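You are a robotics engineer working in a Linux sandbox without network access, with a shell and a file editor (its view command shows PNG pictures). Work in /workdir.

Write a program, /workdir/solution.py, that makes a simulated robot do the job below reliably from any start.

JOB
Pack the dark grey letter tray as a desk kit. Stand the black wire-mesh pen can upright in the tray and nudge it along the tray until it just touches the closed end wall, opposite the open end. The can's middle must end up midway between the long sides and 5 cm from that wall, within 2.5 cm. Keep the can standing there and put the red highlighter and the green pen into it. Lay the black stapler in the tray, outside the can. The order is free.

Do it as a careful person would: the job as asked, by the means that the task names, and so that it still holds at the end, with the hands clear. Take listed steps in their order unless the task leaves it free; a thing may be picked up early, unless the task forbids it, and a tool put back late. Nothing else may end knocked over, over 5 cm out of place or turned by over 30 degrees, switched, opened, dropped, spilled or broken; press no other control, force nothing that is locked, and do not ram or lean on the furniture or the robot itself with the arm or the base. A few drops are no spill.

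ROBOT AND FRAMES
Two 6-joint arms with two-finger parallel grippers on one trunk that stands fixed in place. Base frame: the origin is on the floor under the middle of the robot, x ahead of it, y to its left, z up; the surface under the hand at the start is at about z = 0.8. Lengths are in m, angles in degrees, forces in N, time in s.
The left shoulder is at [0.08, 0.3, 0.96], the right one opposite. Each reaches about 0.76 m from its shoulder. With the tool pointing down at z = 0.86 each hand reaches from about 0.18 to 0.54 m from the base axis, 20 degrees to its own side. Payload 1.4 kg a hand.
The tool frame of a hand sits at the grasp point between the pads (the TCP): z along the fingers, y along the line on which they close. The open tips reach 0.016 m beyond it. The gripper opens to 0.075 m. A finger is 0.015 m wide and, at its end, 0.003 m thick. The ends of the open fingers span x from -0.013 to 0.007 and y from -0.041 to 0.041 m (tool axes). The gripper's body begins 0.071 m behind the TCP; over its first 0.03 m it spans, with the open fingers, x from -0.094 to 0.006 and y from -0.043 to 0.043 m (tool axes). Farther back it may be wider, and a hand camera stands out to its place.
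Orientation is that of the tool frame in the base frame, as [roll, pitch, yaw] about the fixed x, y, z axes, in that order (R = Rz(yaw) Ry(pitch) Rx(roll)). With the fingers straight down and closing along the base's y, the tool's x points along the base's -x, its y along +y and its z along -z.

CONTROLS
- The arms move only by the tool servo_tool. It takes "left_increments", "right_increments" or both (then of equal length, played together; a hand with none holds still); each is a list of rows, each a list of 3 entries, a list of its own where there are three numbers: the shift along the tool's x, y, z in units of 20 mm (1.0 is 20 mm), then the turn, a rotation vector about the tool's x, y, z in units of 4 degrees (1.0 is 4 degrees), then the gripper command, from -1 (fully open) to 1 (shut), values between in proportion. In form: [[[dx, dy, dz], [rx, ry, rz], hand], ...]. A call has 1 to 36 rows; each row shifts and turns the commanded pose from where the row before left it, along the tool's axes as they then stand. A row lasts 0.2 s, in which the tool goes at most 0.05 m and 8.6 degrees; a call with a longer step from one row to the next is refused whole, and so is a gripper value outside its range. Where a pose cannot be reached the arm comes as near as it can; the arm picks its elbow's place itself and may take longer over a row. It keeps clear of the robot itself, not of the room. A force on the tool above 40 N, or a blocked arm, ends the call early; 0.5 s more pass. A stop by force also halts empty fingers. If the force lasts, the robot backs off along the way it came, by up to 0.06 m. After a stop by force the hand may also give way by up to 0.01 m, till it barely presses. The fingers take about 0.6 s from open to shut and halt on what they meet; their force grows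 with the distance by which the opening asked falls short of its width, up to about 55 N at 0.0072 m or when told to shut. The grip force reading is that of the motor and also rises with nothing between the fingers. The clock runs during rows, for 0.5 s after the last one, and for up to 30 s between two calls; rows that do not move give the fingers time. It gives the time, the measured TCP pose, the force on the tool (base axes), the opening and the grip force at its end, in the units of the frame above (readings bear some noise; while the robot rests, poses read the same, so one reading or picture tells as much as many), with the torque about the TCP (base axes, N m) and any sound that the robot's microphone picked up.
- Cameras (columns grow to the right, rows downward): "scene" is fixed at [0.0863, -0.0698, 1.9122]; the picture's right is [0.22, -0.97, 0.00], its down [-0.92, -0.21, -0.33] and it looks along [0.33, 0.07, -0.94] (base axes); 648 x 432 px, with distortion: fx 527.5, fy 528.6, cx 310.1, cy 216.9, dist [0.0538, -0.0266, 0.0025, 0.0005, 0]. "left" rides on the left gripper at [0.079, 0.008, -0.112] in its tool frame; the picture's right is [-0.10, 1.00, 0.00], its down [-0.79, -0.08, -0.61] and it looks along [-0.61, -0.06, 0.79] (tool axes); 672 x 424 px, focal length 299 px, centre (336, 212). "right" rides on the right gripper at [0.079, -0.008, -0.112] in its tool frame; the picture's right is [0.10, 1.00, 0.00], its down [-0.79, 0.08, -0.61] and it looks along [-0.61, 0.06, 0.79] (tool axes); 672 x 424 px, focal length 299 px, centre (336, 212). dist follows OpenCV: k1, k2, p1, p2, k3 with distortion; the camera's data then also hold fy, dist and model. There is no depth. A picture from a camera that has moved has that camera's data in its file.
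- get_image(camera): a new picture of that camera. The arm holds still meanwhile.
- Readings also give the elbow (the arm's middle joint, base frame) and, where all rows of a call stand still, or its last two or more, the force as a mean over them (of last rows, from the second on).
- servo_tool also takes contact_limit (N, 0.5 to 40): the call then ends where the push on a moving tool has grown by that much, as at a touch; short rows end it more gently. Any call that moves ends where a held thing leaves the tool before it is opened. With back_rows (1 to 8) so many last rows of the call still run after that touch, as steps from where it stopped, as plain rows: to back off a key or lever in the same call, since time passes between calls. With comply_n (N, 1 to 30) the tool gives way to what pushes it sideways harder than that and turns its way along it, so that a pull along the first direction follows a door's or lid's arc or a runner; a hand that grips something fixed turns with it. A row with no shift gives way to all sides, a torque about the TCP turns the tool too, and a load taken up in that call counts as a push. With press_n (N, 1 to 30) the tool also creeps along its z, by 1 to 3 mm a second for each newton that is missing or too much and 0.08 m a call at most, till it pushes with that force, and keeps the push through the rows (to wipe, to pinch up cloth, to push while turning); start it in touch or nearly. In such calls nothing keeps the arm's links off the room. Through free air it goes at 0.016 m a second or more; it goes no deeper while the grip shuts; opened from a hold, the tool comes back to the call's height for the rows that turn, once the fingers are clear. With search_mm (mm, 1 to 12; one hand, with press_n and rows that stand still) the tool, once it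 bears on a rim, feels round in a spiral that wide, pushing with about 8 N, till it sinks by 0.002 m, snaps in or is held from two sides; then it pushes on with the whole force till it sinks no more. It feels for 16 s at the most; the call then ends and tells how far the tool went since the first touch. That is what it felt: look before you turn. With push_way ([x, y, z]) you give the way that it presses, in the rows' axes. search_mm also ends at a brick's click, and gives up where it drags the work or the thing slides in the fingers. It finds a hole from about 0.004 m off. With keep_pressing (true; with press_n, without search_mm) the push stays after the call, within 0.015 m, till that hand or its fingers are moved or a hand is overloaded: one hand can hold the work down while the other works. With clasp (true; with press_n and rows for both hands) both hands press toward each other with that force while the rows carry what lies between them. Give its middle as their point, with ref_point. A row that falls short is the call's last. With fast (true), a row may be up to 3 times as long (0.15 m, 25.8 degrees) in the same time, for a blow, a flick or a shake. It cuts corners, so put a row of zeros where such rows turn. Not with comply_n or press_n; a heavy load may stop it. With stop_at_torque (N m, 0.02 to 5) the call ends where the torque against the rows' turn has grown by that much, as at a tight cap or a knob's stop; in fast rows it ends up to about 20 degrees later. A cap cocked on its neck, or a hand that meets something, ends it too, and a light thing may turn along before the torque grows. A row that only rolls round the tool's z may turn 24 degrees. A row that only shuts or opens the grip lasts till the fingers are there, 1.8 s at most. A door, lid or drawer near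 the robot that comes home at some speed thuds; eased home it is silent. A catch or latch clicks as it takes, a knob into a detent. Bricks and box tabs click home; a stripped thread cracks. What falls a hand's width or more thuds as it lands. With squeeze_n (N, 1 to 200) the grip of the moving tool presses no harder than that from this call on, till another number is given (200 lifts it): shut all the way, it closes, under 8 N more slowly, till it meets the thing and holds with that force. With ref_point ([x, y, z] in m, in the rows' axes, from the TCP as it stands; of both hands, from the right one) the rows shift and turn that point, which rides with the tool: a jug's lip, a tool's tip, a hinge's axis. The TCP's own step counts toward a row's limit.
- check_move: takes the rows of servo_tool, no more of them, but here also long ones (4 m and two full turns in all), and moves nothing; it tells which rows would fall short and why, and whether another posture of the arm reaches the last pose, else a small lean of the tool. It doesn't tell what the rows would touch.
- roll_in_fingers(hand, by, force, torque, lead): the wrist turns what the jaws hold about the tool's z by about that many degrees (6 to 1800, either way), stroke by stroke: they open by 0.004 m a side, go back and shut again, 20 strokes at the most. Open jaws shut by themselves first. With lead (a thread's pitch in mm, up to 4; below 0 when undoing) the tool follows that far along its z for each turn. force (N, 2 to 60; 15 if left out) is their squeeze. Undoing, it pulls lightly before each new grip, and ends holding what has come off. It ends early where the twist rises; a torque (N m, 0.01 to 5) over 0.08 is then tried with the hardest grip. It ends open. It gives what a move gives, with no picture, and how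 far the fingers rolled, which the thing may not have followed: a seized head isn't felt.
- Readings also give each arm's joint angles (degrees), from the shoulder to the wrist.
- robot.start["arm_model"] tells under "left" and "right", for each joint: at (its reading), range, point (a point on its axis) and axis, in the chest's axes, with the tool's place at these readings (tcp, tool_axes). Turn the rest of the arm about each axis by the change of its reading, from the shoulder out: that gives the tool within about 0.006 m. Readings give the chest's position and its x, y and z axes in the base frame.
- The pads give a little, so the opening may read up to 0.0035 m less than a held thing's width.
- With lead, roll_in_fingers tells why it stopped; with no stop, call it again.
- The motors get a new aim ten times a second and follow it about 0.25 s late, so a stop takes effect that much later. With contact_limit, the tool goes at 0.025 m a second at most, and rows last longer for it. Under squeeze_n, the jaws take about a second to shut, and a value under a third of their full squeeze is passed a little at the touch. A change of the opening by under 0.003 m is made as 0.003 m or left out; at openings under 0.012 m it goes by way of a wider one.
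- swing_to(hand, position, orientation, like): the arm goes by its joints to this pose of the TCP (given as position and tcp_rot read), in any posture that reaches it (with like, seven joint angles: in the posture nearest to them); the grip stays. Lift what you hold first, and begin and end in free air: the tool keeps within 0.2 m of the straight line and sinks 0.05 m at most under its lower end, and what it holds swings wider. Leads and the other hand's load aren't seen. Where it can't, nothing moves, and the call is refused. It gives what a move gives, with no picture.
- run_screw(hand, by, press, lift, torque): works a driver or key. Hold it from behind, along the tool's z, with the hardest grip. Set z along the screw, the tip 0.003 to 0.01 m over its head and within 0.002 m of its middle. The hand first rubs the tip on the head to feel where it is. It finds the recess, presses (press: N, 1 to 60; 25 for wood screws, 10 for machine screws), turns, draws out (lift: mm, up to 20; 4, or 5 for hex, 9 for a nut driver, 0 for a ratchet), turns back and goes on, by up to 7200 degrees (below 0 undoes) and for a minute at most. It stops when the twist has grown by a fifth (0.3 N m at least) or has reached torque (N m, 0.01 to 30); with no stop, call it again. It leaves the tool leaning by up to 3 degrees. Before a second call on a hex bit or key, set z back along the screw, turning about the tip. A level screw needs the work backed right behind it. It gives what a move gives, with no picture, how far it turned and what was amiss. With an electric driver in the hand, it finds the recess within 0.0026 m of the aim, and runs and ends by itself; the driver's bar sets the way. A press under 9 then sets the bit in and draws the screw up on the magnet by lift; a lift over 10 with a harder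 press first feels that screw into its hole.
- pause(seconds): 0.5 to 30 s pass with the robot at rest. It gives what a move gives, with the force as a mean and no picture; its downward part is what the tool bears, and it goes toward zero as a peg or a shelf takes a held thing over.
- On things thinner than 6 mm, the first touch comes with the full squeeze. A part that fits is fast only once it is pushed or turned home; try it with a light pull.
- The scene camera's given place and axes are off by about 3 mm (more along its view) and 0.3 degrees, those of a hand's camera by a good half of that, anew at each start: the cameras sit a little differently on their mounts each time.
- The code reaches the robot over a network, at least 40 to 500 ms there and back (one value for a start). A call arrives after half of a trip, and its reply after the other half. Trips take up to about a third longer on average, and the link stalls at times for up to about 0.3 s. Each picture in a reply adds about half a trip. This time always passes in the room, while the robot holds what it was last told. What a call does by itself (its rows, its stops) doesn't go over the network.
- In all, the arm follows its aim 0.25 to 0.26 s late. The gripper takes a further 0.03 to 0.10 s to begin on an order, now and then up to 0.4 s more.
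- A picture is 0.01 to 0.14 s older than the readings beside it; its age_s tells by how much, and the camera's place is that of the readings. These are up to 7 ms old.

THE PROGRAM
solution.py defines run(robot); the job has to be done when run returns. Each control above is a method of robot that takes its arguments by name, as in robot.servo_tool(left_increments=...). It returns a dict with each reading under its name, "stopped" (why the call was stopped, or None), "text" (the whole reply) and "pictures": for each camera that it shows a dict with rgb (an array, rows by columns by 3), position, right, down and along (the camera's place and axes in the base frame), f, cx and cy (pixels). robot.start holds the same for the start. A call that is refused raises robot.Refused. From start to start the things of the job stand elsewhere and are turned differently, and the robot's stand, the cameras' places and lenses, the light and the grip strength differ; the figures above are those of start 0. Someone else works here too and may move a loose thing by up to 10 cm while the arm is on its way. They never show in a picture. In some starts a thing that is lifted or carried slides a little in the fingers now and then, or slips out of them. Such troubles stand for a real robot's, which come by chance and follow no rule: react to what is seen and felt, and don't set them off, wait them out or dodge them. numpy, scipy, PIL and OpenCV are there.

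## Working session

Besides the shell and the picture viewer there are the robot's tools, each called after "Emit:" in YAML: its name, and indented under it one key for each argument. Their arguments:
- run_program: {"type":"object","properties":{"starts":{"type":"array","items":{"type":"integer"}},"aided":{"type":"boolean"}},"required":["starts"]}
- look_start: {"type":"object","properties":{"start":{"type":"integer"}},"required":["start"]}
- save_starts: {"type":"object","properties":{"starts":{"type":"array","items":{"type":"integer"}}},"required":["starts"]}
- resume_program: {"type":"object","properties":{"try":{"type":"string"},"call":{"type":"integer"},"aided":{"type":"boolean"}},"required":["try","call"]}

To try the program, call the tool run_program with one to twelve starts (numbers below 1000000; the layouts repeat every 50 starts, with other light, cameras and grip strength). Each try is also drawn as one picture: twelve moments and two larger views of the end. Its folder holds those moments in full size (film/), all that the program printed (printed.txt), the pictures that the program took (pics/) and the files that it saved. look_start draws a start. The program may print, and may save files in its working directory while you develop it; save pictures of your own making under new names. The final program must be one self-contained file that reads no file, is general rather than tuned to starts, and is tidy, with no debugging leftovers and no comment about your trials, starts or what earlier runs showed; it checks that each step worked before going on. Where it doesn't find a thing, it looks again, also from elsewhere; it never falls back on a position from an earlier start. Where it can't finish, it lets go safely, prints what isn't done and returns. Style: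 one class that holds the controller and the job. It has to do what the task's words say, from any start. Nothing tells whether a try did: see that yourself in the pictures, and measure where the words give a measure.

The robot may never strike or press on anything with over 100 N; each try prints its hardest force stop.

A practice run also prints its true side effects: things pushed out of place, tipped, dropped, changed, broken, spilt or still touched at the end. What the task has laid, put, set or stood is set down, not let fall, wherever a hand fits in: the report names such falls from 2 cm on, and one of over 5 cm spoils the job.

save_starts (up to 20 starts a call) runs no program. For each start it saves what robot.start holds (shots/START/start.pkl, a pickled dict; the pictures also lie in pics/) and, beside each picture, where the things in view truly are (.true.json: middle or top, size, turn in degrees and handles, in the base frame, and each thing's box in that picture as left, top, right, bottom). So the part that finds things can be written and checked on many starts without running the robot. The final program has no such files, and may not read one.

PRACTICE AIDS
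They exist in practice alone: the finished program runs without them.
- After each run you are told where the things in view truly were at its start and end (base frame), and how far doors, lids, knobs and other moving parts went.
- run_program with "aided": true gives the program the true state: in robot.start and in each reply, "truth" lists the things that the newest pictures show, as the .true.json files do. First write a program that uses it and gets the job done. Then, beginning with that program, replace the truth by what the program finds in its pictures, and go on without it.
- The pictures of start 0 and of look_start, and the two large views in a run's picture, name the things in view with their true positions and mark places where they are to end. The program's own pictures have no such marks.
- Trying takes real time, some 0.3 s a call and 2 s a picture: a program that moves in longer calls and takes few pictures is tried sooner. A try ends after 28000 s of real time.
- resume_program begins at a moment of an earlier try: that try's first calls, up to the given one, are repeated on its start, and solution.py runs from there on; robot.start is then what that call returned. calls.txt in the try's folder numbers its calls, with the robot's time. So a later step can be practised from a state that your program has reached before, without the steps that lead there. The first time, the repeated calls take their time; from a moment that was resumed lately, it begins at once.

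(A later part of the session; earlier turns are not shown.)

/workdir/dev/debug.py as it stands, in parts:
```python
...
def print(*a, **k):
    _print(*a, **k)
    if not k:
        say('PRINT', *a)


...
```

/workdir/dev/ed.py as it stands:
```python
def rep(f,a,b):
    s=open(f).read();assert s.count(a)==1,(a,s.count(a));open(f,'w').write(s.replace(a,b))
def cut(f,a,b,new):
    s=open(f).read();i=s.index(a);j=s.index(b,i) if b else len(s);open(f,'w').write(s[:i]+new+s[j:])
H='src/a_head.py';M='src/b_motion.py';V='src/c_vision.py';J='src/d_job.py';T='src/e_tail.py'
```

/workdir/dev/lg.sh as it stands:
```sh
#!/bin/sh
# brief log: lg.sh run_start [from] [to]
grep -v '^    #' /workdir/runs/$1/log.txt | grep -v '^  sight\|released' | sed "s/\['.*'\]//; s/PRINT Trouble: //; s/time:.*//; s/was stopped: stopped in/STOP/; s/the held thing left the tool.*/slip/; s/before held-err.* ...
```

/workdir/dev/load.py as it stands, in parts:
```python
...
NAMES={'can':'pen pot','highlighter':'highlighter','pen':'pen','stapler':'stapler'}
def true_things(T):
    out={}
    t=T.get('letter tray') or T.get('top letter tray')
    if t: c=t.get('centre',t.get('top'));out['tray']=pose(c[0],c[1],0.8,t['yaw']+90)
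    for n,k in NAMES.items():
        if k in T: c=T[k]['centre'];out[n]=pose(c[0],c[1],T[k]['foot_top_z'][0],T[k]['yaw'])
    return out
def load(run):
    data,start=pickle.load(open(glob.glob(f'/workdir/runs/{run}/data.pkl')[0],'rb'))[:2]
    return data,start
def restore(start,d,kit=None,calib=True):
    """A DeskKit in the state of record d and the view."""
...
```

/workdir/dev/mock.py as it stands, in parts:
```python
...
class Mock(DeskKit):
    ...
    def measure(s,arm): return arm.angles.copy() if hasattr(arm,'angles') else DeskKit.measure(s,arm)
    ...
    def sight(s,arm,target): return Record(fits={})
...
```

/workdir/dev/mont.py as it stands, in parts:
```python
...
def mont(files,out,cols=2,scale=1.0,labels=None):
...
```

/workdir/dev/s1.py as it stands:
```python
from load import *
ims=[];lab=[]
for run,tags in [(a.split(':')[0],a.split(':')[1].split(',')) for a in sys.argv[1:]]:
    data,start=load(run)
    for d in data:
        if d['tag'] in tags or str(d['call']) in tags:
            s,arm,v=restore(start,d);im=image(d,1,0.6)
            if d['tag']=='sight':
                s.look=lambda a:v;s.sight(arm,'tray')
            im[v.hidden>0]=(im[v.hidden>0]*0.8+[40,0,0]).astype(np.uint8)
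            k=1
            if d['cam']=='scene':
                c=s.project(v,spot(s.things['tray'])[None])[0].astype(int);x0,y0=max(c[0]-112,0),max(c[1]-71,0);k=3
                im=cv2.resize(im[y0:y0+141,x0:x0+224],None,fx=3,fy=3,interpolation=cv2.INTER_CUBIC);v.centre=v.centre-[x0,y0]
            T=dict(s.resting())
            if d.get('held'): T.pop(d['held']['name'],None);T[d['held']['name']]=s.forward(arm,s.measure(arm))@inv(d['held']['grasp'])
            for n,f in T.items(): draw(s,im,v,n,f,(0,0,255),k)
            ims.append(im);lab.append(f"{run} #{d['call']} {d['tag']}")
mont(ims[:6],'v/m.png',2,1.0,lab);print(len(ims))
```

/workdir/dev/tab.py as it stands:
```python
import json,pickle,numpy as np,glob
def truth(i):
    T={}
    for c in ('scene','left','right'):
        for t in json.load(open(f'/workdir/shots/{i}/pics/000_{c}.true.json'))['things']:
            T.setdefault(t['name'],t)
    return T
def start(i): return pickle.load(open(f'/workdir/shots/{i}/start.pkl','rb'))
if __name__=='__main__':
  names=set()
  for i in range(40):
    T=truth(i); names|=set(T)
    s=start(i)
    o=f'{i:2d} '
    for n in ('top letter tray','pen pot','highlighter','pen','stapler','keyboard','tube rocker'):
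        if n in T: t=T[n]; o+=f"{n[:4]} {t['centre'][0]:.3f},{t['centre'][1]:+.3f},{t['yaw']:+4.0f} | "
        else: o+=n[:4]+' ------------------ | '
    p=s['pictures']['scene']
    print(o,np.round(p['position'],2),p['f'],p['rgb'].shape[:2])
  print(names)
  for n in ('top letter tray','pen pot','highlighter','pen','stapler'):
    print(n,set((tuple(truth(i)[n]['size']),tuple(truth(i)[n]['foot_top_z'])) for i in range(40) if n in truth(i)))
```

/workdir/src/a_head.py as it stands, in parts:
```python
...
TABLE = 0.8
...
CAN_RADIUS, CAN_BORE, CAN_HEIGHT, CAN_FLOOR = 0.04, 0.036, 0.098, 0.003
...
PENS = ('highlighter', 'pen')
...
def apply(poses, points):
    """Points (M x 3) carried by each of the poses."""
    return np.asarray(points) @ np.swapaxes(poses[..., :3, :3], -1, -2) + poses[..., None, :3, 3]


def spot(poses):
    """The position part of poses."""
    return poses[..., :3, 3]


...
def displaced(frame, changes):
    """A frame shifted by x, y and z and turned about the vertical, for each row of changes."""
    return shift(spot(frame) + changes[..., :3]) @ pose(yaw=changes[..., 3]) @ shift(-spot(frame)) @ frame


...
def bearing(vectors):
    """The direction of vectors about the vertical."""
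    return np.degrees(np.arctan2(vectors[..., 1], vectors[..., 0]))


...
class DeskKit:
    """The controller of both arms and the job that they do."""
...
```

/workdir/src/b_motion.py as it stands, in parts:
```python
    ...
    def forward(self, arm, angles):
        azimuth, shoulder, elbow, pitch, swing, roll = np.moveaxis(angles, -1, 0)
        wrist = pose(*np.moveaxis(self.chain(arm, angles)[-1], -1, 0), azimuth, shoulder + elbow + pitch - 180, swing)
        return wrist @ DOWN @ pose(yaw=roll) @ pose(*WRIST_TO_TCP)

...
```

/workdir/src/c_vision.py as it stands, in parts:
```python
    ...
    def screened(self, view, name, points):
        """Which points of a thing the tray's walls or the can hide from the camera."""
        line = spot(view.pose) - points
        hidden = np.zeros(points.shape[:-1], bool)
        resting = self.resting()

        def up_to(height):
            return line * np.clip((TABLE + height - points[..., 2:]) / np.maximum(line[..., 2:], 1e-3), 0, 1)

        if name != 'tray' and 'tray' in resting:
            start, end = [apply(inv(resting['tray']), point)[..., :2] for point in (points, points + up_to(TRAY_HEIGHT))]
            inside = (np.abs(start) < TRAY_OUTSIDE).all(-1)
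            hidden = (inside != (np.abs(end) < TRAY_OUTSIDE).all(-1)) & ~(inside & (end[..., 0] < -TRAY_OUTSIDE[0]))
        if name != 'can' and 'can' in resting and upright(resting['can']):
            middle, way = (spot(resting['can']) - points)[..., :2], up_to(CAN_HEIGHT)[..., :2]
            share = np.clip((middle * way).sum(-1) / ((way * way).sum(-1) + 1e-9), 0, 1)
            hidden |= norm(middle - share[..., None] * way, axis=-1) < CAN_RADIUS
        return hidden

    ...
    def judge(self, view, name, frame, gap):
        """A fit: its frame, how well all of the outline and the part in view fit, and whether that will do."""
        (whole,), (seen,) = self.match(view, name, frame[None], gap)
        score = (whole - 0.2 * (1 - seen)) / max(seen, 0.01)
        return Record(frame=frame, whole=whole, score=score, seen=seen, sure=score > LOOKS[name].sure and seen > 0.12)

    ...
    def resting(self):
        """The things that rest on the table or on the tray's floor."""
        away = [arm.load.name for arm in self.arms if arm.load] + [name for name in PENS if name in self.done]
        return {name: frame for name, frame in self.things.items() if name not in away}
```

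```bash
cd /workdir && dev/lg.sh 011_start4 20 70; grep -n -B6 -A6 "MOVED #18[34]" runs/011_start4/log.txt | cut -c1-220
```

```text
PLAN can left 1.1 stand None
  MOVED #94 pen pot [619 -89 849] by [3 3 1] yaw 142.0 141.0 tilt 1
  load #96 can 0.44/0.5 change [-1 3 -2] [-2. -2. -1.]   [1 -6 3] tilt 3/1
  load #102 can 0.56/0.5 change [0 3 -0] [ 7. -2.  4.]   [1 2 -2] tilt 6/2
  load #108 can 0.65/0.5 change [2 -0 -7] [ 4. -3.  4.]   [-4 9 2] tilt 5/2
  load #114 can 0.57/0.5 change [-2 -1 4] [3. 1. 3.]   [-3 9 0] tilt 6/0
  release can [692 99 854] yaw 147.0 tilt 2 foot 0.804
SURVEY #129 tra 0.68/1.0[-2 -3]+0 | can^ 0.58/1.0[-6 2] | sta 0.84/1.0[-0 -4]-0 | hig 0.69/1.0[-0 -1]-0 | pen 0.76/1.0[-1 -4]-0  can in tray [59 34 5] true [54 35 4]
NUDGE from [59 34 5]
  MOVED #143 pen pot [692 100 853] by [-2 28 0] yaw 147.0 136.0 tilt 0
  MOVED #144 pen pot [690 128 853] by [2 10 0] yaw 136.0 127.0 tilt 0
  MOVED #145 pen pot [692 138 853] by [3 -1 0] yaw 127.0 130.0 tilt 0
  push left 1.6 w 0.045 [-21.  61.  46.  21. -11.  49.] [693 64 897]
SURVEY #152 tra 0.69/1.0[-2 -3]+0 | can^ 0.68/1.0[-1 -3] | sta 0.84/1.0[-0 -4]-0 | hig 0.69/1.0[-0 -1]-0 | pen 0.76/1.0[-1 -4]-0  can in tray [74 3 6] true [75 4 4]
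NUDGE from [74 3 6]
  MOVED #166 pen pot [696 137 853] by [-3 1 0] yaw 130.0 131.0 tilt 0
  MOVED #167 pen pot [693 138 853] by [-17 16 0] yaw 131.0 133.0 tilt 0
  MOVED #168 pen pot [676 154 853] by [-11 12 0] yaw 133.0 135.0 tilt 0
  MOVED #169 pen pot [665 166 853] by [2 1 0] yaw 135.0 137.0 tilt 0
  MOVED #170 pen pot [667 167 853] by [-3 1 0] yaw 137.0 137.0 tilt 0
  push left 2.3 w 0.056 [-17.  60.  51.  14.  -9.  43.] [709 102 894]
SURVEY #176 tra 0.70/1.0[-2 -3]+0 | can^ 0.74/0.8[-5 -2] | sta 0.85/1.0[-0 -4]-0 | hig 0.69/1.0[-0 -1]-0 | pen 0.76/1.0[-1 -4]-0  can in tray [121 -0 6] true [119 -1 4]
PLAN stapler left 8.2 stand [460 36 800]
  MOVED #183 stapler [438 259 816] by [6 33 0] yaw -158.0 -167.0 tilt 0
  MOVED #184 stapler [444 292 816] by [3 15 0] yaw -167.0 -174.0 tilt 0
the left hand does not see the stapler where it was
SURVEY #191 tra 0.71/1.0[-2 -3]+0 | can^ 0.65/0.8[-3 -4] | sta 0.87/1.0[-1 -5]+0 | hig 0.69/1.0[-0 -1]-0 | pen 0.76/1.0[-1 -4]-0  can in tray [120 -1 6] true [119 -1 4]
PLAN stapler left 6.7 stand None
  load #206 stapler 0.36/0.8 change [0 -0 -0] [-0.  0. -0.]   [1 -4 -2] tilt 3/3
  load #212 stapler 0.46/0.8 change [-8 0 6] [-6. 25. -3.]   [-3 -4 9] tilt 12/13
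  load #218 stapler 0.56/0.8 change [7 1 -3] [ 5. 18.  0.]   [-13 3 3] tilt 29/14
found no way to set the stapler down
PRINT Not done: stapler, highlighter, pen
172-SURVEY #176 tra 0.70/1.0[-2 -3]+0 | can^ 0.74/0.8[-5 -2] | sta 0.85/1.0[-0 -4]-0 | hig 0.69/1.0[-0 -1]-0 | pen 0.76/1.0[-1 -4]-0 ['can', 'nudge'] can in tray [121 -0 6] true [119 -1 4]
173-PLAN stapler left 8.2 stand [460 36 800]
174-    #177 t431 l jaws<pick n2 at [205 508 1037] e[-0 -0 -0] a0.1 F[1 1 3] w0.0700  
175-    #179 t436 l travel<show<approach<pick n19 at [416 235 932] e[2 -1 -2] a0.4 F[-6 2 -2] w0.0700  
176-  sight #180 l show<approach<pick [ -9  24  84  65   6 -25] off [-0.7 -1.   1.8 -1.7  0.2 -0. ] jump [3 -0 0] tra 0.39/0.5[-1 -3]+0 *sta 0.70/0.9[0 -4]-1 pen 0.73/1.0[-2 -4]-0
177-    #181 t440 l travel<approach<pick n9 at [424 250 931] e[-1 0 -1] a0.2 F[-5 0 -1] w0.0700  
178:  MOVED #183 stapler [438 259 816] by [6 33 0] yaw -158.0 -167.0 tilt 0
179-    #183 t442 l descend<pick n5 at [423 250 895] e[-2 0 -1] a0.4 F[-0 -0 2] w0.0700  
180:  MOVED #184 stapler [444 292 816] by [3 15 0] yaw -167.0 -174.0 tilt 0
181-  sight #184 l descend<pick [ -6  24  93  55   5 -28] off [-0.6 -1.   2.3 -2.4 -0.2  0.1] jump [0 -0 -2] tra 0.50/0.4[-1 -2]+0 can 0.53/0.2[-4 -3] *sta 0.03/0.9[-9 -52]+15 pen 0.76/0.6[-3 -5]+0
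182-PRINT Trouble: the left hand does not see the stapler where it was
183-    #185 t445 l withdraw<rise<park<survey n7 at [423 250 956] e[0 -1 -0] a0.4 F[0 -1 -2] w0.0700  
184-    #186 t451 l travel<park<survey<survey n24 at [206 508 1039] e[-1 -2 1] a0.3 F[1 -1 -2] w0.0700  
185-    #189 t459 l travel<check<find<survey<survey n23 at [536 200 980] e[2 -1 -3] a0.2 F[-7 2 -2] w0.0700  
186-  sight #190 l check<find<survey<survey [-13  31  67  53   5   4] off [-0.5 -1.2  2.5 -1.7  0.1  0. ] jump [-3 3 -0] *tra 0.67/0.7[-1 -3]+0 can 0.66/0.8[-4 -3]
```

```bash
cd /workdir && cat dev/mont.py; python3 - <<'E'
import sys;sys.path.insert(0,'dev')
from load import *
from tab import truth,start
ims=[];lab=[]
for i in (4,6,9,25):
    T=true_things(truth(i));t=T['tray']
    print(i,{n:(spot(f)[:2].round(3).tolist(),round(float(bearing(f[:3,0])))) for n,f in T.items()})
    ims.append(np.ascontiguousarray(start(i)['pictures']['scene']['rgb'][...,::-1]));lab.append(str(i))
mont(ims,'v/m.png',2,1.0,lab)
for i in range(40):
    t=true_things(truth(i))['tray'];print(i,spot(t)[:2].round(2),round(float(bearing(t[:3,0]))),end=' | ')
E
```

```text
import sys,cv2,numpy as np
def mont(files,out,cols=2,scale=1.0,labels=None):
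    ims=[]
    for i,f in enumerate(files):
        im=cv2.imread(f) if isinstance(f,str) else f
        im=cv2.resize(im,None,fx=scale,fy=scale,interpolation=cv2.INTER_AREA if scale<1 else cv2.INTER_CUBIC)
        l=labels[i] if labels else (f[-34:] if isinstance(f,str) else str(i))
        cv2.putText(im,l,(4,14),0,0.45,(0,255,255),1)
        ims.append(im)
    h=max(i.shape[0] for i in ims);w=max(i.shape[1] for i in ims)
    rows=(len(ims)+cols-1)//cols
    M=np.zeros((rows*h,cols*w,3),np.uint8)
    for k,i in enumerate(ims):
        M[k//cols*h:k//cols*h+i.shape[0],k%cols*w:k%cols*w+i.shape[1]]=i
    cv2.imwrite(out,M)
if __name__=='__main__':
    mont(sys.argv[4:],sys.argv[1],int(sys.argv[2]),float(sys.argv[3]))
4 {'tray': ([0.757, 0.094], 142), 'can': ([0.66, -0.238], 161), 'highlighter': ([0.434, -0.188], 166), 'pen': ([0.416, 0.11], 75), 'stapler': ([0.438, 0.259], -158)}
6 {'tray': ([0.759, 0.06], 142), 'can': ([0.789, -0.258], 173), 'highlighter': ([0.494, -0.221], -180), 'pen': ([0.498, -0.069], -68), 'stapler': ([0.443, 0.065], -1)}
9 {'tray': ([0.809, 0.121], -106), 'can': ([0.656, -0.186], 136), 'highlighter': ([0.557, -0.058], -53), 'pen': ([0.543, 0.156], -152), 'stapler': ([0.384, 0.358], -131)}
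25 {'tray': ([0.664, 0.301], 96), 'can': ([0.643, 0.021], 82), 'highlighter': ([0.486, 0.044], -78), 'pen': ([0.412, 0.224], -99), 'stapler': ([0.47, 0.414], 90)}
0 [0.59 0.18] 78 | 1 [0.67 0.05] -177 | 2 [0.74 0.2 ] 153 | 3 [0.67 0.25] 4 | 4 [0.76 0.09] 142 | 5 [0.68 0.11] -139 | 6 [0.76 0.06] 142 | 7 [0.67 0.19] -80 | 8 [0.6  0.11] 19 | 9 [0.81 0.12] -106 | 10 [0.58 0.05] 91 | 11 [0.65 0.13] -3 | 12 [ 0.65 -0.  ] -20 | 13 [0.71 0.13] 172 | 14 [0.63 0.25] 88 | 15 [0.7  0.06] 109 | 16 [0.56 0.05] -33 | 17 [0.63 0.09] 175 | 18 [0.64 0.1 ] 5 | 19 [0.53 0.08] 88 | 20 [0.56 0.26] -89 | 21 [0.7  0.08] 126 | 22 [0.69 0.18] -87 | 23 [0.6  0.14] 35 | 24 [0.55 0.07] 165 | 25 [0.66 0.3 ] 96 | 26 [ 0.65 -0.05] -39 | 27 [0.63 0.36] -90 | 28 [ 0.52 -0.02] 172 | 29 [0.66 0.09] -162 | 30 [0.65 0.08] -167 | 31 [0.64 0.06] -97 | 32 [0.74 0.17] -169 | 33 [0.63 0.32] -90 | 34 [0.58 0.1 ] -177 | 35 [0.63 0.17] -77 | 36 [0.66 0.27] 14 | 37 [0.58 0.36] -90 | 38 [0.62 0.16] -76 | 39 [0.64 0.33] 84 | 
```

View /workdir/v/m.png

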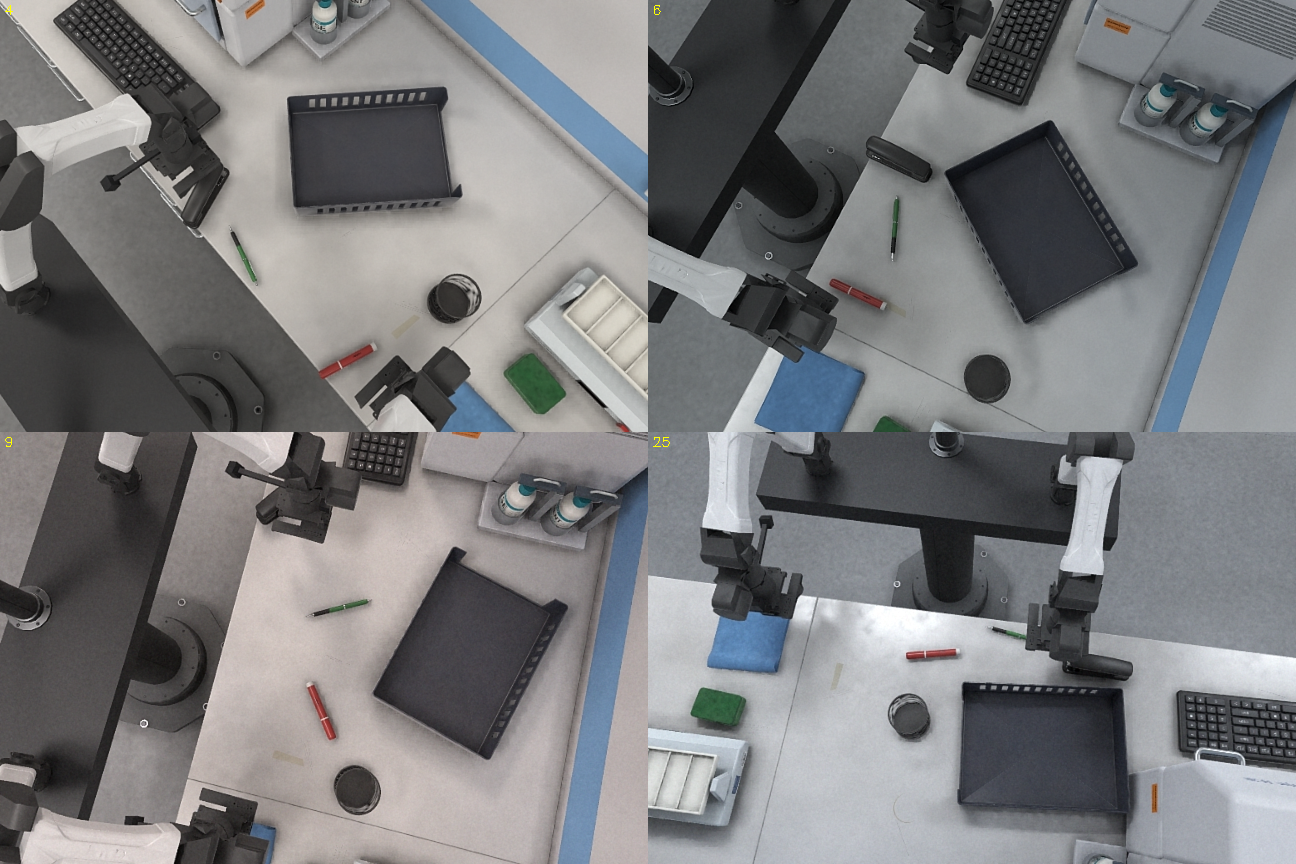

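```bash
cd /workdir && python3 - <<'E'
import sys;sys.path.insert(0,'dev')
from ed import *
rep(V,"""            hidden |= norm(middle - share[..., None] * way, axis=-1) < CAN_RADIUS
""","""            hidden |= (norm(middle - share[..., None] * way, axis=-1) < CAN_RADIUS) & (points[..., 2] < TABLE + CAN_HEIGHT)
""")
E
cat > dev/c1.py <<'E'
from load import *
import os
out=[]
rng=np.random.default_rng(0)
for run in sys.argv[2:]:
    data,start=load(run);kit=None;n=0
    for d in data:
        if d['tag']!='sight' or not ('pick' in d['where'] or 'put' in d['where'] or 'nudge' in d['where']): continue
        n+=1
        if n>26: break
        T=true_things(d['truth'])
        for fake in (0,1):
            s,arm,v=restore(start,d,kit);kit=s
            if 'nudge' in d['where']: tg='can'
            elif 'put' in d['where']: tg='can' if arm.load and arm.load.name in PENS and 'can' in s.done else 'tray'
            else:
                p=spot(s.forward(arm,s.measure(arm)));tg=min([k for k in s.resting() if k!='tray'],key=lambda k:norm((spot(s.things[k])-p)[:2]))
            if tg not in T or tg not in s.things: break
            e=norm((spot(s.things[tg])-spot(T[tg]))[:2])
            if e>0.015 and fake: break
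            if fake:
                a=rng.uniform(0,6.28);r=rng.uniform(0.03,0.07);s.things[tg]=displaced(s.things[tg],np.array([r*np.cos(a),r*np.sin(a),0,rng.normal(0,12)]));e=r
            s.look=lambda a:v
            try: s.sight(arm,tg)
            finally: del s.look
            f=v.fits.get(tg)
            if not f: continue
            sc=v.focal/norm(spot(f.frame)-spot(v.pose));fine=max(1.5,0.0015*sc)
            res=[s.judge(v,tg,f.frame,fine*k).score for k in (1,2,3)]
            out.append((run,d['call'],d['where'][:7],tg,fake,e,f.seen,f.score,*res))
pickle.dump(out,open(sys.argv[1],'wb'))
E
export OMP_NUM_THREADS=1 OPENBLAS_NUM_THREADS=1
(python3 dev/c1.py /tmp/c1a.pkl 011_start6 011_start9 011_start25 010_start0 010_start17 &
python3 dev/c1.py /tmp/c1b.pkl 011_start4 011_start2 011_start18 011_start32 010_start20 010_start21; wait) 2>&1 | tail
python3 - <<'E'
import pickle,numpy as np
o=pickle.load(open('/tmp/c1a.pkl','rb'))+pickle.load(open('/tmp/c1b.pkl','rb'))
np.set_printoptions(precision=2,suppress=True,linewidth=200)
for n in ('tray','can','stapler','highlighter','pen'):
  for bad in (0,1):
    a=np.array([r[8:] for r in o if r[3]==n and (r[5]>0.015)==bad and r[6]>0.25])
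    if len(a): print(n,'moved' if bad else 'there',len(a),*[np.percentile(a[:,k],[0,5,25,50,75,95,100]) for k in range(3)])
E
```

```text
tray there 55 [0.   0.32 0.56 0.68 0.76 0.82 0.91] [0.09 0.43 0.64 0.77 0.85 0.93 0.96] [0.14 0.42 0.66 0.8  0.88 0.95 0.99]
tray moved 50 [-0.02 -0.01  0.05  0.2   0.37  0.58  0.66] [-0.01  0.01  0.1   0.3   0.51  0.68  0.77] [-0.01  0.01  0.15  0.35  0.53  0.69  0.85]
can there 96 [0.23 0.34 0.44 0.53 0.61 0.7  0.75] [0.32 0.45 0.58 0.66 0.73 0.81 0.91] [0.2  0.49 0.61 0.69 0.78 0.84 0.92]
can moved 89 [-0.03 -0.02  0.01  0.04  0.12  0.37  0.46] [-0.04 -0.02  0.02  0.06  0.18  0.44  0.62] [-0.05 -0.02  0.03  0.05  0.2   0.46  0.67]
stapler there 40 [0.1  0.2  0.3  0.42 0.66 0.75 0.79] [0.23 0.29 0.44 0.63 0.78 0.85 0.88] [0.31 0.35 0.49 0.67 0.81 0.84 0.89]
stapler moved 41 [-0.08 -0.07 -0.02 -0.01  0.05  0.25  0.28] [-0.14 -0.08 -0.03  0.01  0.1   0.42  0.47] [-0.17 -0.08 -0.02  0.01  0.14  0.5   0.64]
highlighter there 40 [0.45 0.6  0.65 0.71 0.73 0.76 0.78] [0.64 0.71 0.76 0.78 0.79 0.82 0.84] [0.61 0.68 0.71 0.74 0.76 0.78 0.85]
highlighter moved 42 [-0.03 -0.03 -0.   -0.    0.    0.33  0.53] [-0.06 -0.04 -0.   -0.    0.    0.41  0.61] [-0.08 -0.06 -0.   -0.    0.    0.54  0.63]
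pen there 11 [0.22 0.39 0.61 0.74 0.76 0.78 0.79] [0.61 0.69 0.77 0.81 0.82 0.84 0.84] [0.74 0.74 0.8  0.82 0.82 0.84 0.84]
pen moved 10 [-0.03 -0.02 -0.    0.    0.    0.    0.  ] [-0.03 -0.02 -0.   -0.    0.    0.    0.  ] [-0.05 -0.03 -0.   -0.    0.    0.    0.  ]
```

```bash
cd /workdir && python3 - <<'E'
import pickle,numpy as np
o=pickle.load(open('/tmp/c1a.pkl','rb'))+pickle.load(open('/tmp/c1b.pkl','rb'))
for r in o:
    if r[5]<0.015 and r[6]>0.25 and r[9]<0.42: print(r[:4],np.round(r[5:],2))
E
python3 dev/s1.py 011_start6:87,116,125,148,193,163
```

```text
('011_start6', 87, 'descend', 'stapler') [0.   0.69 0.28 0.23 0.3  0.35]
('011_start6', 116, 'descend', 'stapler') [0.   0.62 0.26 0.27 0.35 0.43]
('011_start6', 125, 'show<ap', 'tray') [0.   0.47 0.26 0.02 0.12 0.14]
('011_start6', 148, 'descend', 'stapler') [0.   0.75 0.24 0.19 0.33 0.41]
('011_start6', 163, 'descend', 'stapler') [0.   0.72 0.34 0.3  0.39 0.43]
('011_start6', 193, 'descend', 'stapler') [0.   0.62 0.31 0.27 0.29 0.31]
('011_start6', 267, 'show<ap', 'can') [0.01 1.   0.46 0.23 0.41 0.48]
('011_start9', 116, 'descend', 'stapler') [0.   0.75 0.25 0.1  0.23 0.38]
('011_start9', 135, 'descend', 'stapler') [0.   0.78 0.39 0.3  0.28 0.31]
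('011_start9', 158, 'descend', 'stapler') [0.   0.53 0.29 0.2  0.33 0.42]
('011_start9', 190, 'show<ap', 'tray') [0.01 0.54 0.23 0.   0.09 0.19]
('011_start9', 195, 'descend', 'tray') [0.   0.44 0.37 0.26 0.39 0.42]
('011_start4', 165, 'nudge<n', 'can') [0.   0.57 0.62 0.41 0.38 0.41]
('011_start2', 226, 'descend', 'can') [0.   0.67 0.46 0.41 0.32 0.2 ]
('011_start18', 114, 'descend', 'stapler') [0.01 0.75 0.39 0.28 0.36 0.37]
('010_start20', 122, 'show<ap', 'can') [0.   0.71 0.37 0.31 0.41 0.43]
6
```

View /workdir/v/m.png

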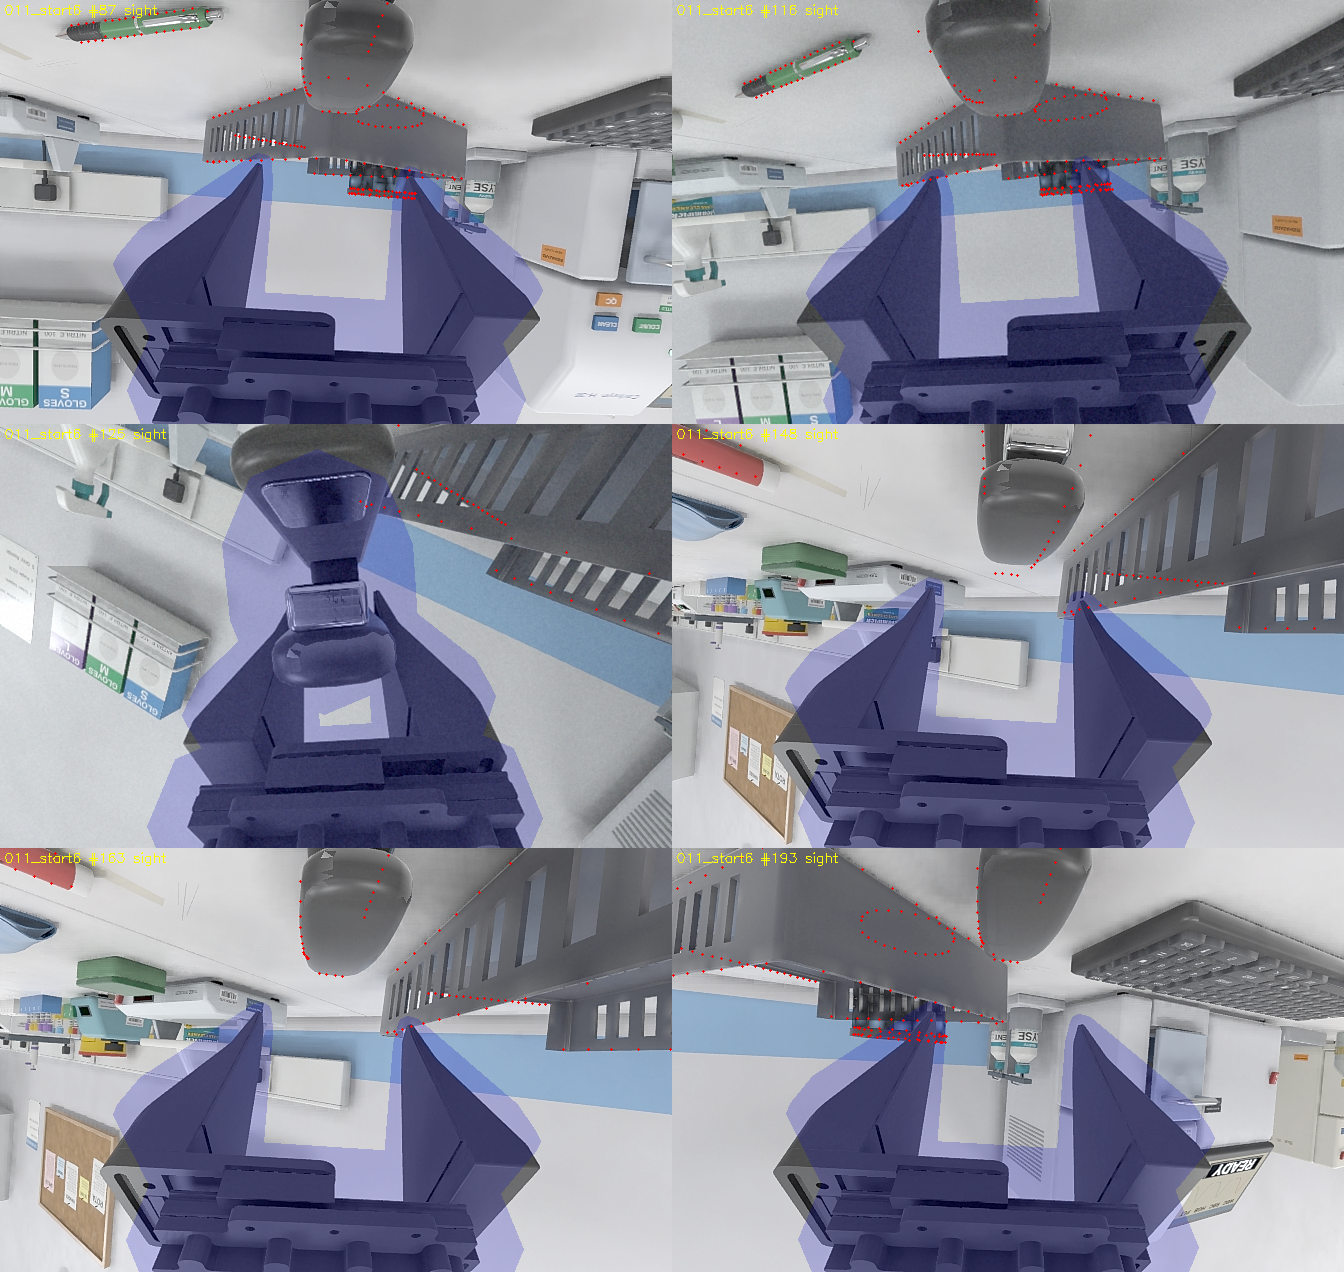

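```bash
cd /workdir && grep -n "sight.*check" runs/011_start32/log.txt | cut -c1-200 | sed -n 3,8p; grep -n "sight.*check" runs/011_start25/log.txt | cut -c1-200 | tail -3; python3 dev/s1.py 011_start32:145,181,198 011_start4:206,212,218
```

```text
104:  sight #110 l check<find<survey<survey [-12  24  76  49  -4  -5] off [ 0.3  1.5 -2.   2.6  1.8 -1.5] jump [-0 2 -0] *tra 0.64/0.7[1 4]+1 can 0.67/0.7[-0 2] sta 0.68/0.7[5 3]-1
138:  sight #145 l check<find<survey<survey [-17  27  70  55   5  -7] off [ 0.2  1.5 -2.1  2.5  1.9 -1.7] jump [0 -1 1] *tra 0.65/0.7[2 3]+1 can 0.69/0.7[-0 2] sta 0.56/0.6[4 4]-179
172:  sight #181 l check<find<survey<survey [-15  24  80  47   1 -11] off [ 0.3  1.5 -2.2  2.7  2.  -1.5] jump [0 1 0] *tra 0.66/0.6[2 3]+1 can 0.68/0.6[0 2] sta 0.47/0.3[-35 -50]-73 pen 0.75/0.6[3 3]
188:  sight #198 l check<find<survey<survey [-14  23  74  52  -7  -1] off [ 0.3  1.6 -2.2  2.6  2.  -1.6] jump [1 -0 -1] *tra 0.69/0.8[2 3]+1 can 0.73/0.7[-0 2] sta 0.15/0.4[-19 -51]-47
222:  sight #234 l check<find<survey<survey [-8 18 74 55 14 -1] off [ 0.2  2.1 -2.6  2.7  1.6 -1.7] jump [1 1 3] *tra 0.57/0.8[4 3]+1 can 0.70/0.8[2 1] sta 0.39/0.8[-32 -51]-69
245:  sight #257 l check<find<survey<survey [-14  31  49  67  24  18] off [ 0.4  2.4 -4.2  3.7  1.8 -1.3] jump [-0 1 2] *tra 0.48/0.8[4 4]+0 can 0.59/0.9[2 3] sta 0.61/0.9[4 -1]+174 pen 0.46/0.4[4 4]+
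135:  sight #144 l check<find<survey<survey [  4  29  67  61 -10   5] off [ 0.6 -0.3 -1.1  1.2  0.3 -0.3] jump [-2 11 -1] *tra 0.58/0.7[3 5]-1 can 0.62/1.0[4 3] sta 0.58/0.8[4 2]-1
156:  sight #167 l check<find<survey<survey [  5  38  53  71 -17   9] off [ 1.   0.1 -1.5  1.5 -0.   0.6] jump [0 -0 5] *tra 0.57/0.7[3 5]-1 can 0.57/1.0[5 4] sta 0.76/0.6[5 2]-2
199:  sight #218 l check<find<survey<survey [  0  32  66  64 -10   7] off [ 0.6  0.8 -3.   2.4  0.4 -0.6] jump [-0 2 1] *tra 0.49/0.6[3 5]-1 can 0.65/1.0[3 4] sta 0.65/0.4[7 2]-1 hig 0.38/0.5[-18 -29]
6
```

View /workdir/v/m.png

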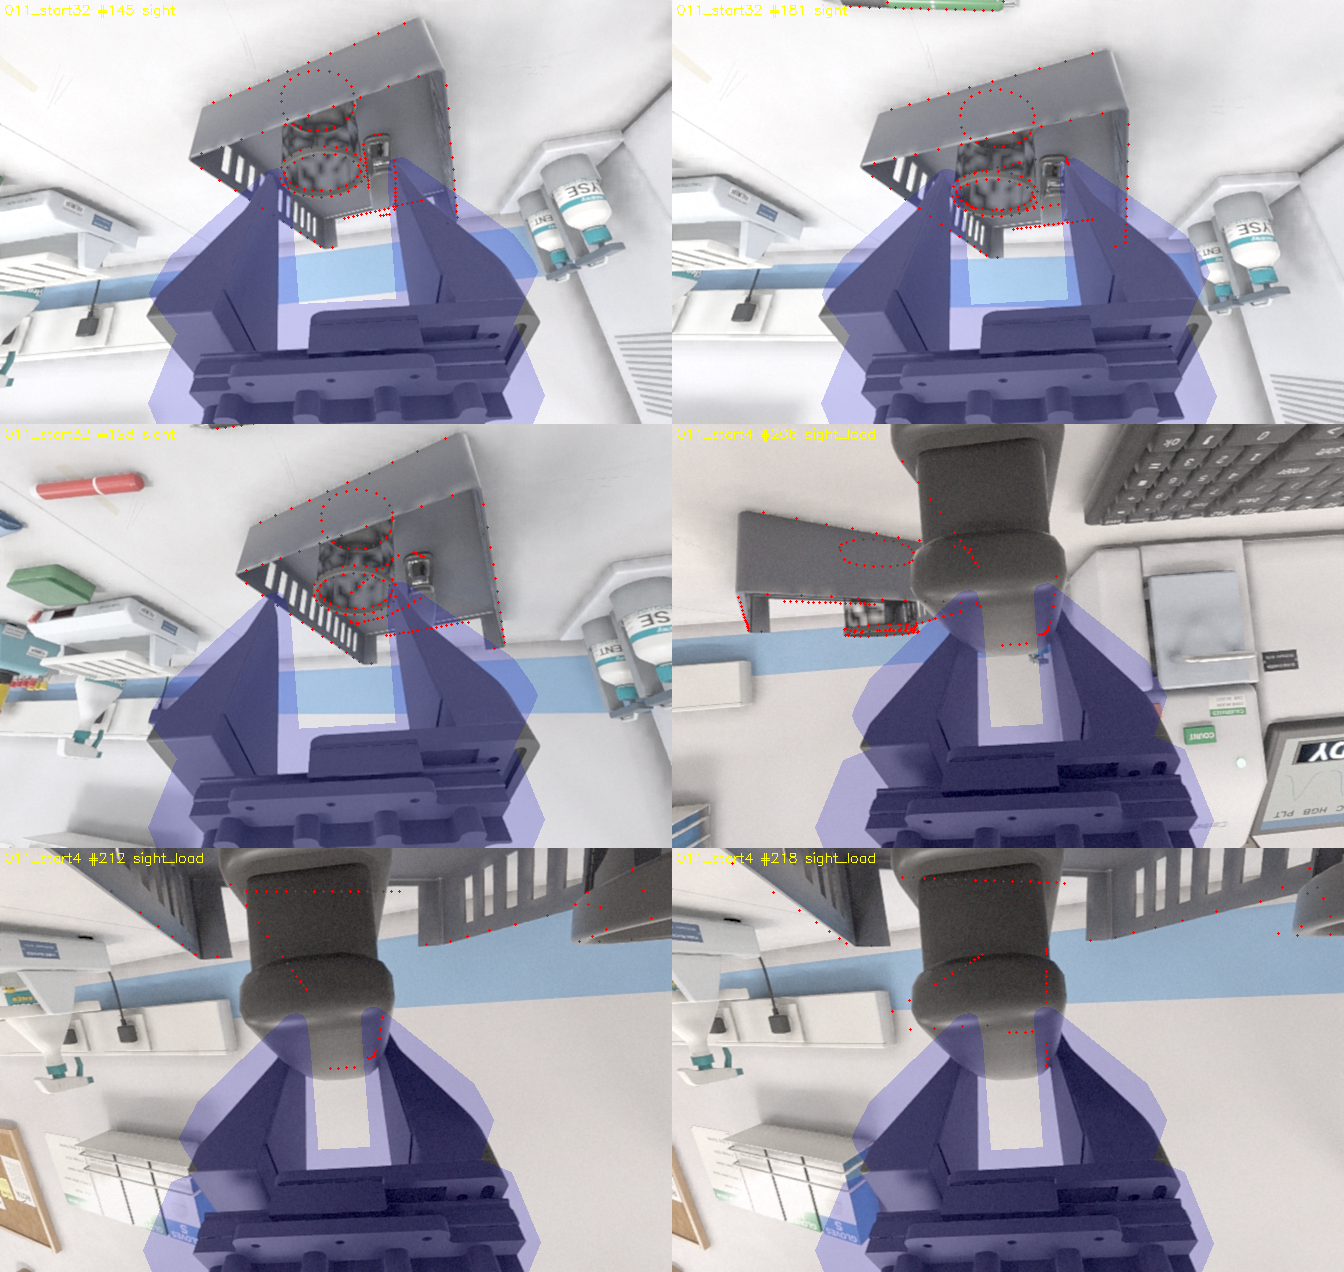

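```bash
cd /workdir && cat > dev/h1.py <<'E'
from load import *
for run in sys.argv[1:]:
    data,start,moves=pickle.load(open(f'/workdir/runs/{run}/data.pkl','rb'))
    s=DeskKit(Record(start=start));ep=[];last=None
    offs=[(d['call'],[a['offset'] for a in d['arms']]) for d in data]
    for m in moves:
        if not m['load']:
            if ep and m['arm']==last: print(run[4:],name[:4],' '.join(ep));ep=[]
            continue
        name=m['load']['name'];last=m['arm'];k=int(m['arm']=='right');arm=s.arms[k]
        off=next((o for c,o in offs if c>=m['call']),offs[-1][1])[k]
        t=m['truth'].get(NAMES[name])
        if not t: continue
        if not ep: g0=m['load']['grasp']
        tool=s.forward(arm,m['got']+off);f=tool@inv(g0)
        c=apply(f,[[0,0,{'can':0.049,'stapler':0.016,'pen':0.005,'highlighter':0.0085}[name]]])[0]
        e=tool[:3,:3].T@(np.array(t['centre'])-c)*1e3
        x='%d:%.0f,%.0f,%.0f'%(m['call'],*e)+('' if name in PENS else '(%.0f/%s)'%(np.degrees(np.arccos(min(f[2,2],1))),t.get('tilt')))
        if len(ep)<5: ep.append(x)
E
python3 dev/h1.py 011_start4 011_start9 011_start25 011_start32 010_start17 010_start4 010_start9 | cut -c1-170
```

```text
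start4 can 34:1,1,-3(3/3) 37:-3,1,-1(26/28) 39:-3,-4,-1(2/2) 42:-2,-4,-1(3/1) 44:-3,1,-2(3/1)
start4 can 95:2,8,-1(1/1) 98:1,3,-3(2/2) 100:-1,5,-4(2/2) 104:-1,8,-3(1/2) 106:1,1,-3(2/2)
start9 can 35:10,2,-6(5/4) 38:4,-3,-2(7/10) 40:7,4,3(1/3) 43:7,5,4(1/3) 45:6,6,1(1/3)
start9 can 64:3,-8,-1(2/1) 67:3,-9,-1(6/6) 69:3,-1,3(7/10) 72:3,-3,3(6/9) 74:1,-4,2(4/8)
start9 stap 140:1,0,-3(2/2)
start9 stap 163:1,-3,-3(2/3)
start9 stap 186:4,1,-3(2/2) 189:5,6,-8(28/28) 191:1,8,-7(36/36) 194:2,8,-7(17/18) 196:-7,10,-4(9/12)
start9 high 221:-3,8,-6 224:-3,-5,-7 226:-7,-9,-8 229:-7,-5,-9 231:-7,-5,-9
start9 pen 255:10,1,3 257:13,2,1 259:8,0,3 260:10,1,3 261:9,2,3
start9 pen 285:3,3,7 288:12,3,4 290:5,-8,1 293:5,-7,1 295:6,-8,1
start25 can 35:3,-8,3(4/5) 38:-0,-10,2(1/4) 40:2,-5,7(2/1) 43:3,-3,6(2/2) 45:3,-5,7(2/1)
start25 stap 91:7,-0,-2(1/1) 94:8,-5,-3(13/12) 96:4,-2,-4(9/9) 99:3,-3,-4(6/6) 101:3,-5,-3(6/5)
start25 high 124:-4,-8,9 127:32,-7,-6 129:6,0,8 132:5,1,9 134:6,4,7
start25 high 182:-12,0,1 186:5,-10,6 188:3,-6,2 192:3,2,7 194:4,-5,4
start32 can 34:0,-7,10(2/5) 37:-1,-15,11(7/3) 39:-1,-3,10(5/1) 42:-1,-4,9(4/1) 44:-1,-7,10(4/1)
start32 stap 90:2,-4,2(2/2) 93:1,-8,-4(5/4) 95:4,-4,-2(3/2) 98:5,-5,-2(2/1) 100:1,-4,-0(0/1)
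start32 high 124:3,1,-3 127:3,-4,1 129:-0,6,2 133:2,4,-4 134:2,3,-1
start32 high 159:3,1,-3 162:6,2,-2 164:2,0,2 168:4,-3,3 169:4,-3,2
start32 high 212:2,-1,1 216:-9,-6,5 218:-3,-4,-1 222:0,-0,-1 223:-2,-1,-1
start32 high 271:2,1,4
start32 high 296:1,-3,-3 299:1,-12,-4 301:3,-3,-6 305:6,0,1 306:6,-1,2
start32 high 333:-5,-2,1 336:-2,-14,1 338:-1,1,1 342:-1,-5,1 343:-0,-5,1
start32 high 369:-2,-2,2 373:14,-4,-0 375:4,-6,2 379:4,4,1 380:4,3,0
start32 pen 407:-3,-3,-0 410:-8,-10,2 412:-0,-4,-3 416:-4,-4,-5 417:-3,-3,-3
start32 pen 443:-2,-1,3 447:14,-0,2 449:3,-1,-3 453:-0,-2,-5 454:0,-1,-6
start32 pen 480:-5,-1,-1 484:5,-6,-3 486:-2,-5,-3 490:0,3,-3 491:-1,3,-3
start32 pen 541:-4,-4,2 544:-4,-15,2 546:4,-1,-2 550:-4,-6,-0 551:-4,-5,-0
start32 pen 577:-1,-0,3 580:-8,-9,1 582:5,2,-2 586:8,1,1 587:7,1,1
start32 pen 614:-2,1,2 617:-7,-8,2 619:3,-0,-4 623:7,4,-2 624:8,3,-2
start32 pen 651:-1,0,0 654:-4,-9,1 656:4,-1,-2 660:6,5,1 661:6,3,1
start17 can 34:0,5,-5(4/6) 37:-7,5,-5(58/59) 39:0,1,-3(7/9) 43:-4,4,-6(26/29) 45:3,4,-2(5/8)
start17 stap 88:4,-2,-2(2/2) 91:14,3,3(2/2) 93:8,-4,-3(3/3) 96:7,-6,-2(1/1) 98:8,-4,-3(1/1)
start17 high 118:-4,2,-5 121:-4,5,-7 123:-3,5,-2 126:-4,3,-2 128:-3,2,-2
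start17 pen 167:2,-6,2 170:-2,0,-4 172:2,-4,-5 175:2,-1,-4 177:2,-2,-4
start4 can 44:1,3,7(5/5) 47:0,3,7(28/30) 49:2,-1,9(3/3) 52:3,0,10(2/2) 54:1,0,8(2/1)
start4 can 74:2,2,-5(2/1) 77:2,-1,-4(37/36) 79:1,7,-3(4/8) 83:-1,5,2(22/19) 85:-4,4,7(2/7)
start4 can 111:4,2,-4(1/1) 114:2,-1,-4(1/1) 116:5,5,-2(3/3) 119:4,5,-2(2/2) 121:3,2,-1(1/1)
start4 stap 196:2,6,-1(3/3)
start4 stap 215:5,6,3(2/5) 218:3,13,6(12/11) 220:10,2,7(7/4) 223:10,5,8(2/2) 225:10,6,6(0/4)
start4 high 244:-1,2,1 247:6,1,5 249:-10,-2,4 252:-11,-1,3 254:-6,2,5
start4 high 275:4,-0,1 278:0,-1,3 280:-0,6,8 284:-4,3,6 286:1,1,7
start4 pen 330:5,-2,1 333:3,0,1 335:4,3,5 338:4,2,4 340:5,1,5
start9 can 34:8,3,-8(5/5) 37:5,-1,-9(16/17) 39:9,5,-4(2/2) 42:8,5,-4(2/2) 44:5,7,-5(2/2)
start9 can 63:-1,-6,12(2/7) 65:-2,-6,14(2/9) 67:-3,-8,13(15/5) 68:-3,-6,14(16/5) 69:-3,-5,14(16/5)
start9 can 88:-0,-8,9(2/7) 90:0,-8,10(2/6) 92:-1,-10,9(10/2) 93:-0,-9,9(10/2) 94:-1,-7,9(10/2)
start9 can 129:0,-8,9(2/5) 131:-0,-9,10(2/5) 133:-1,-10,10(10/3) 134:-1,-10,9(11/4) 135:-1,-9,10(10/3)
```

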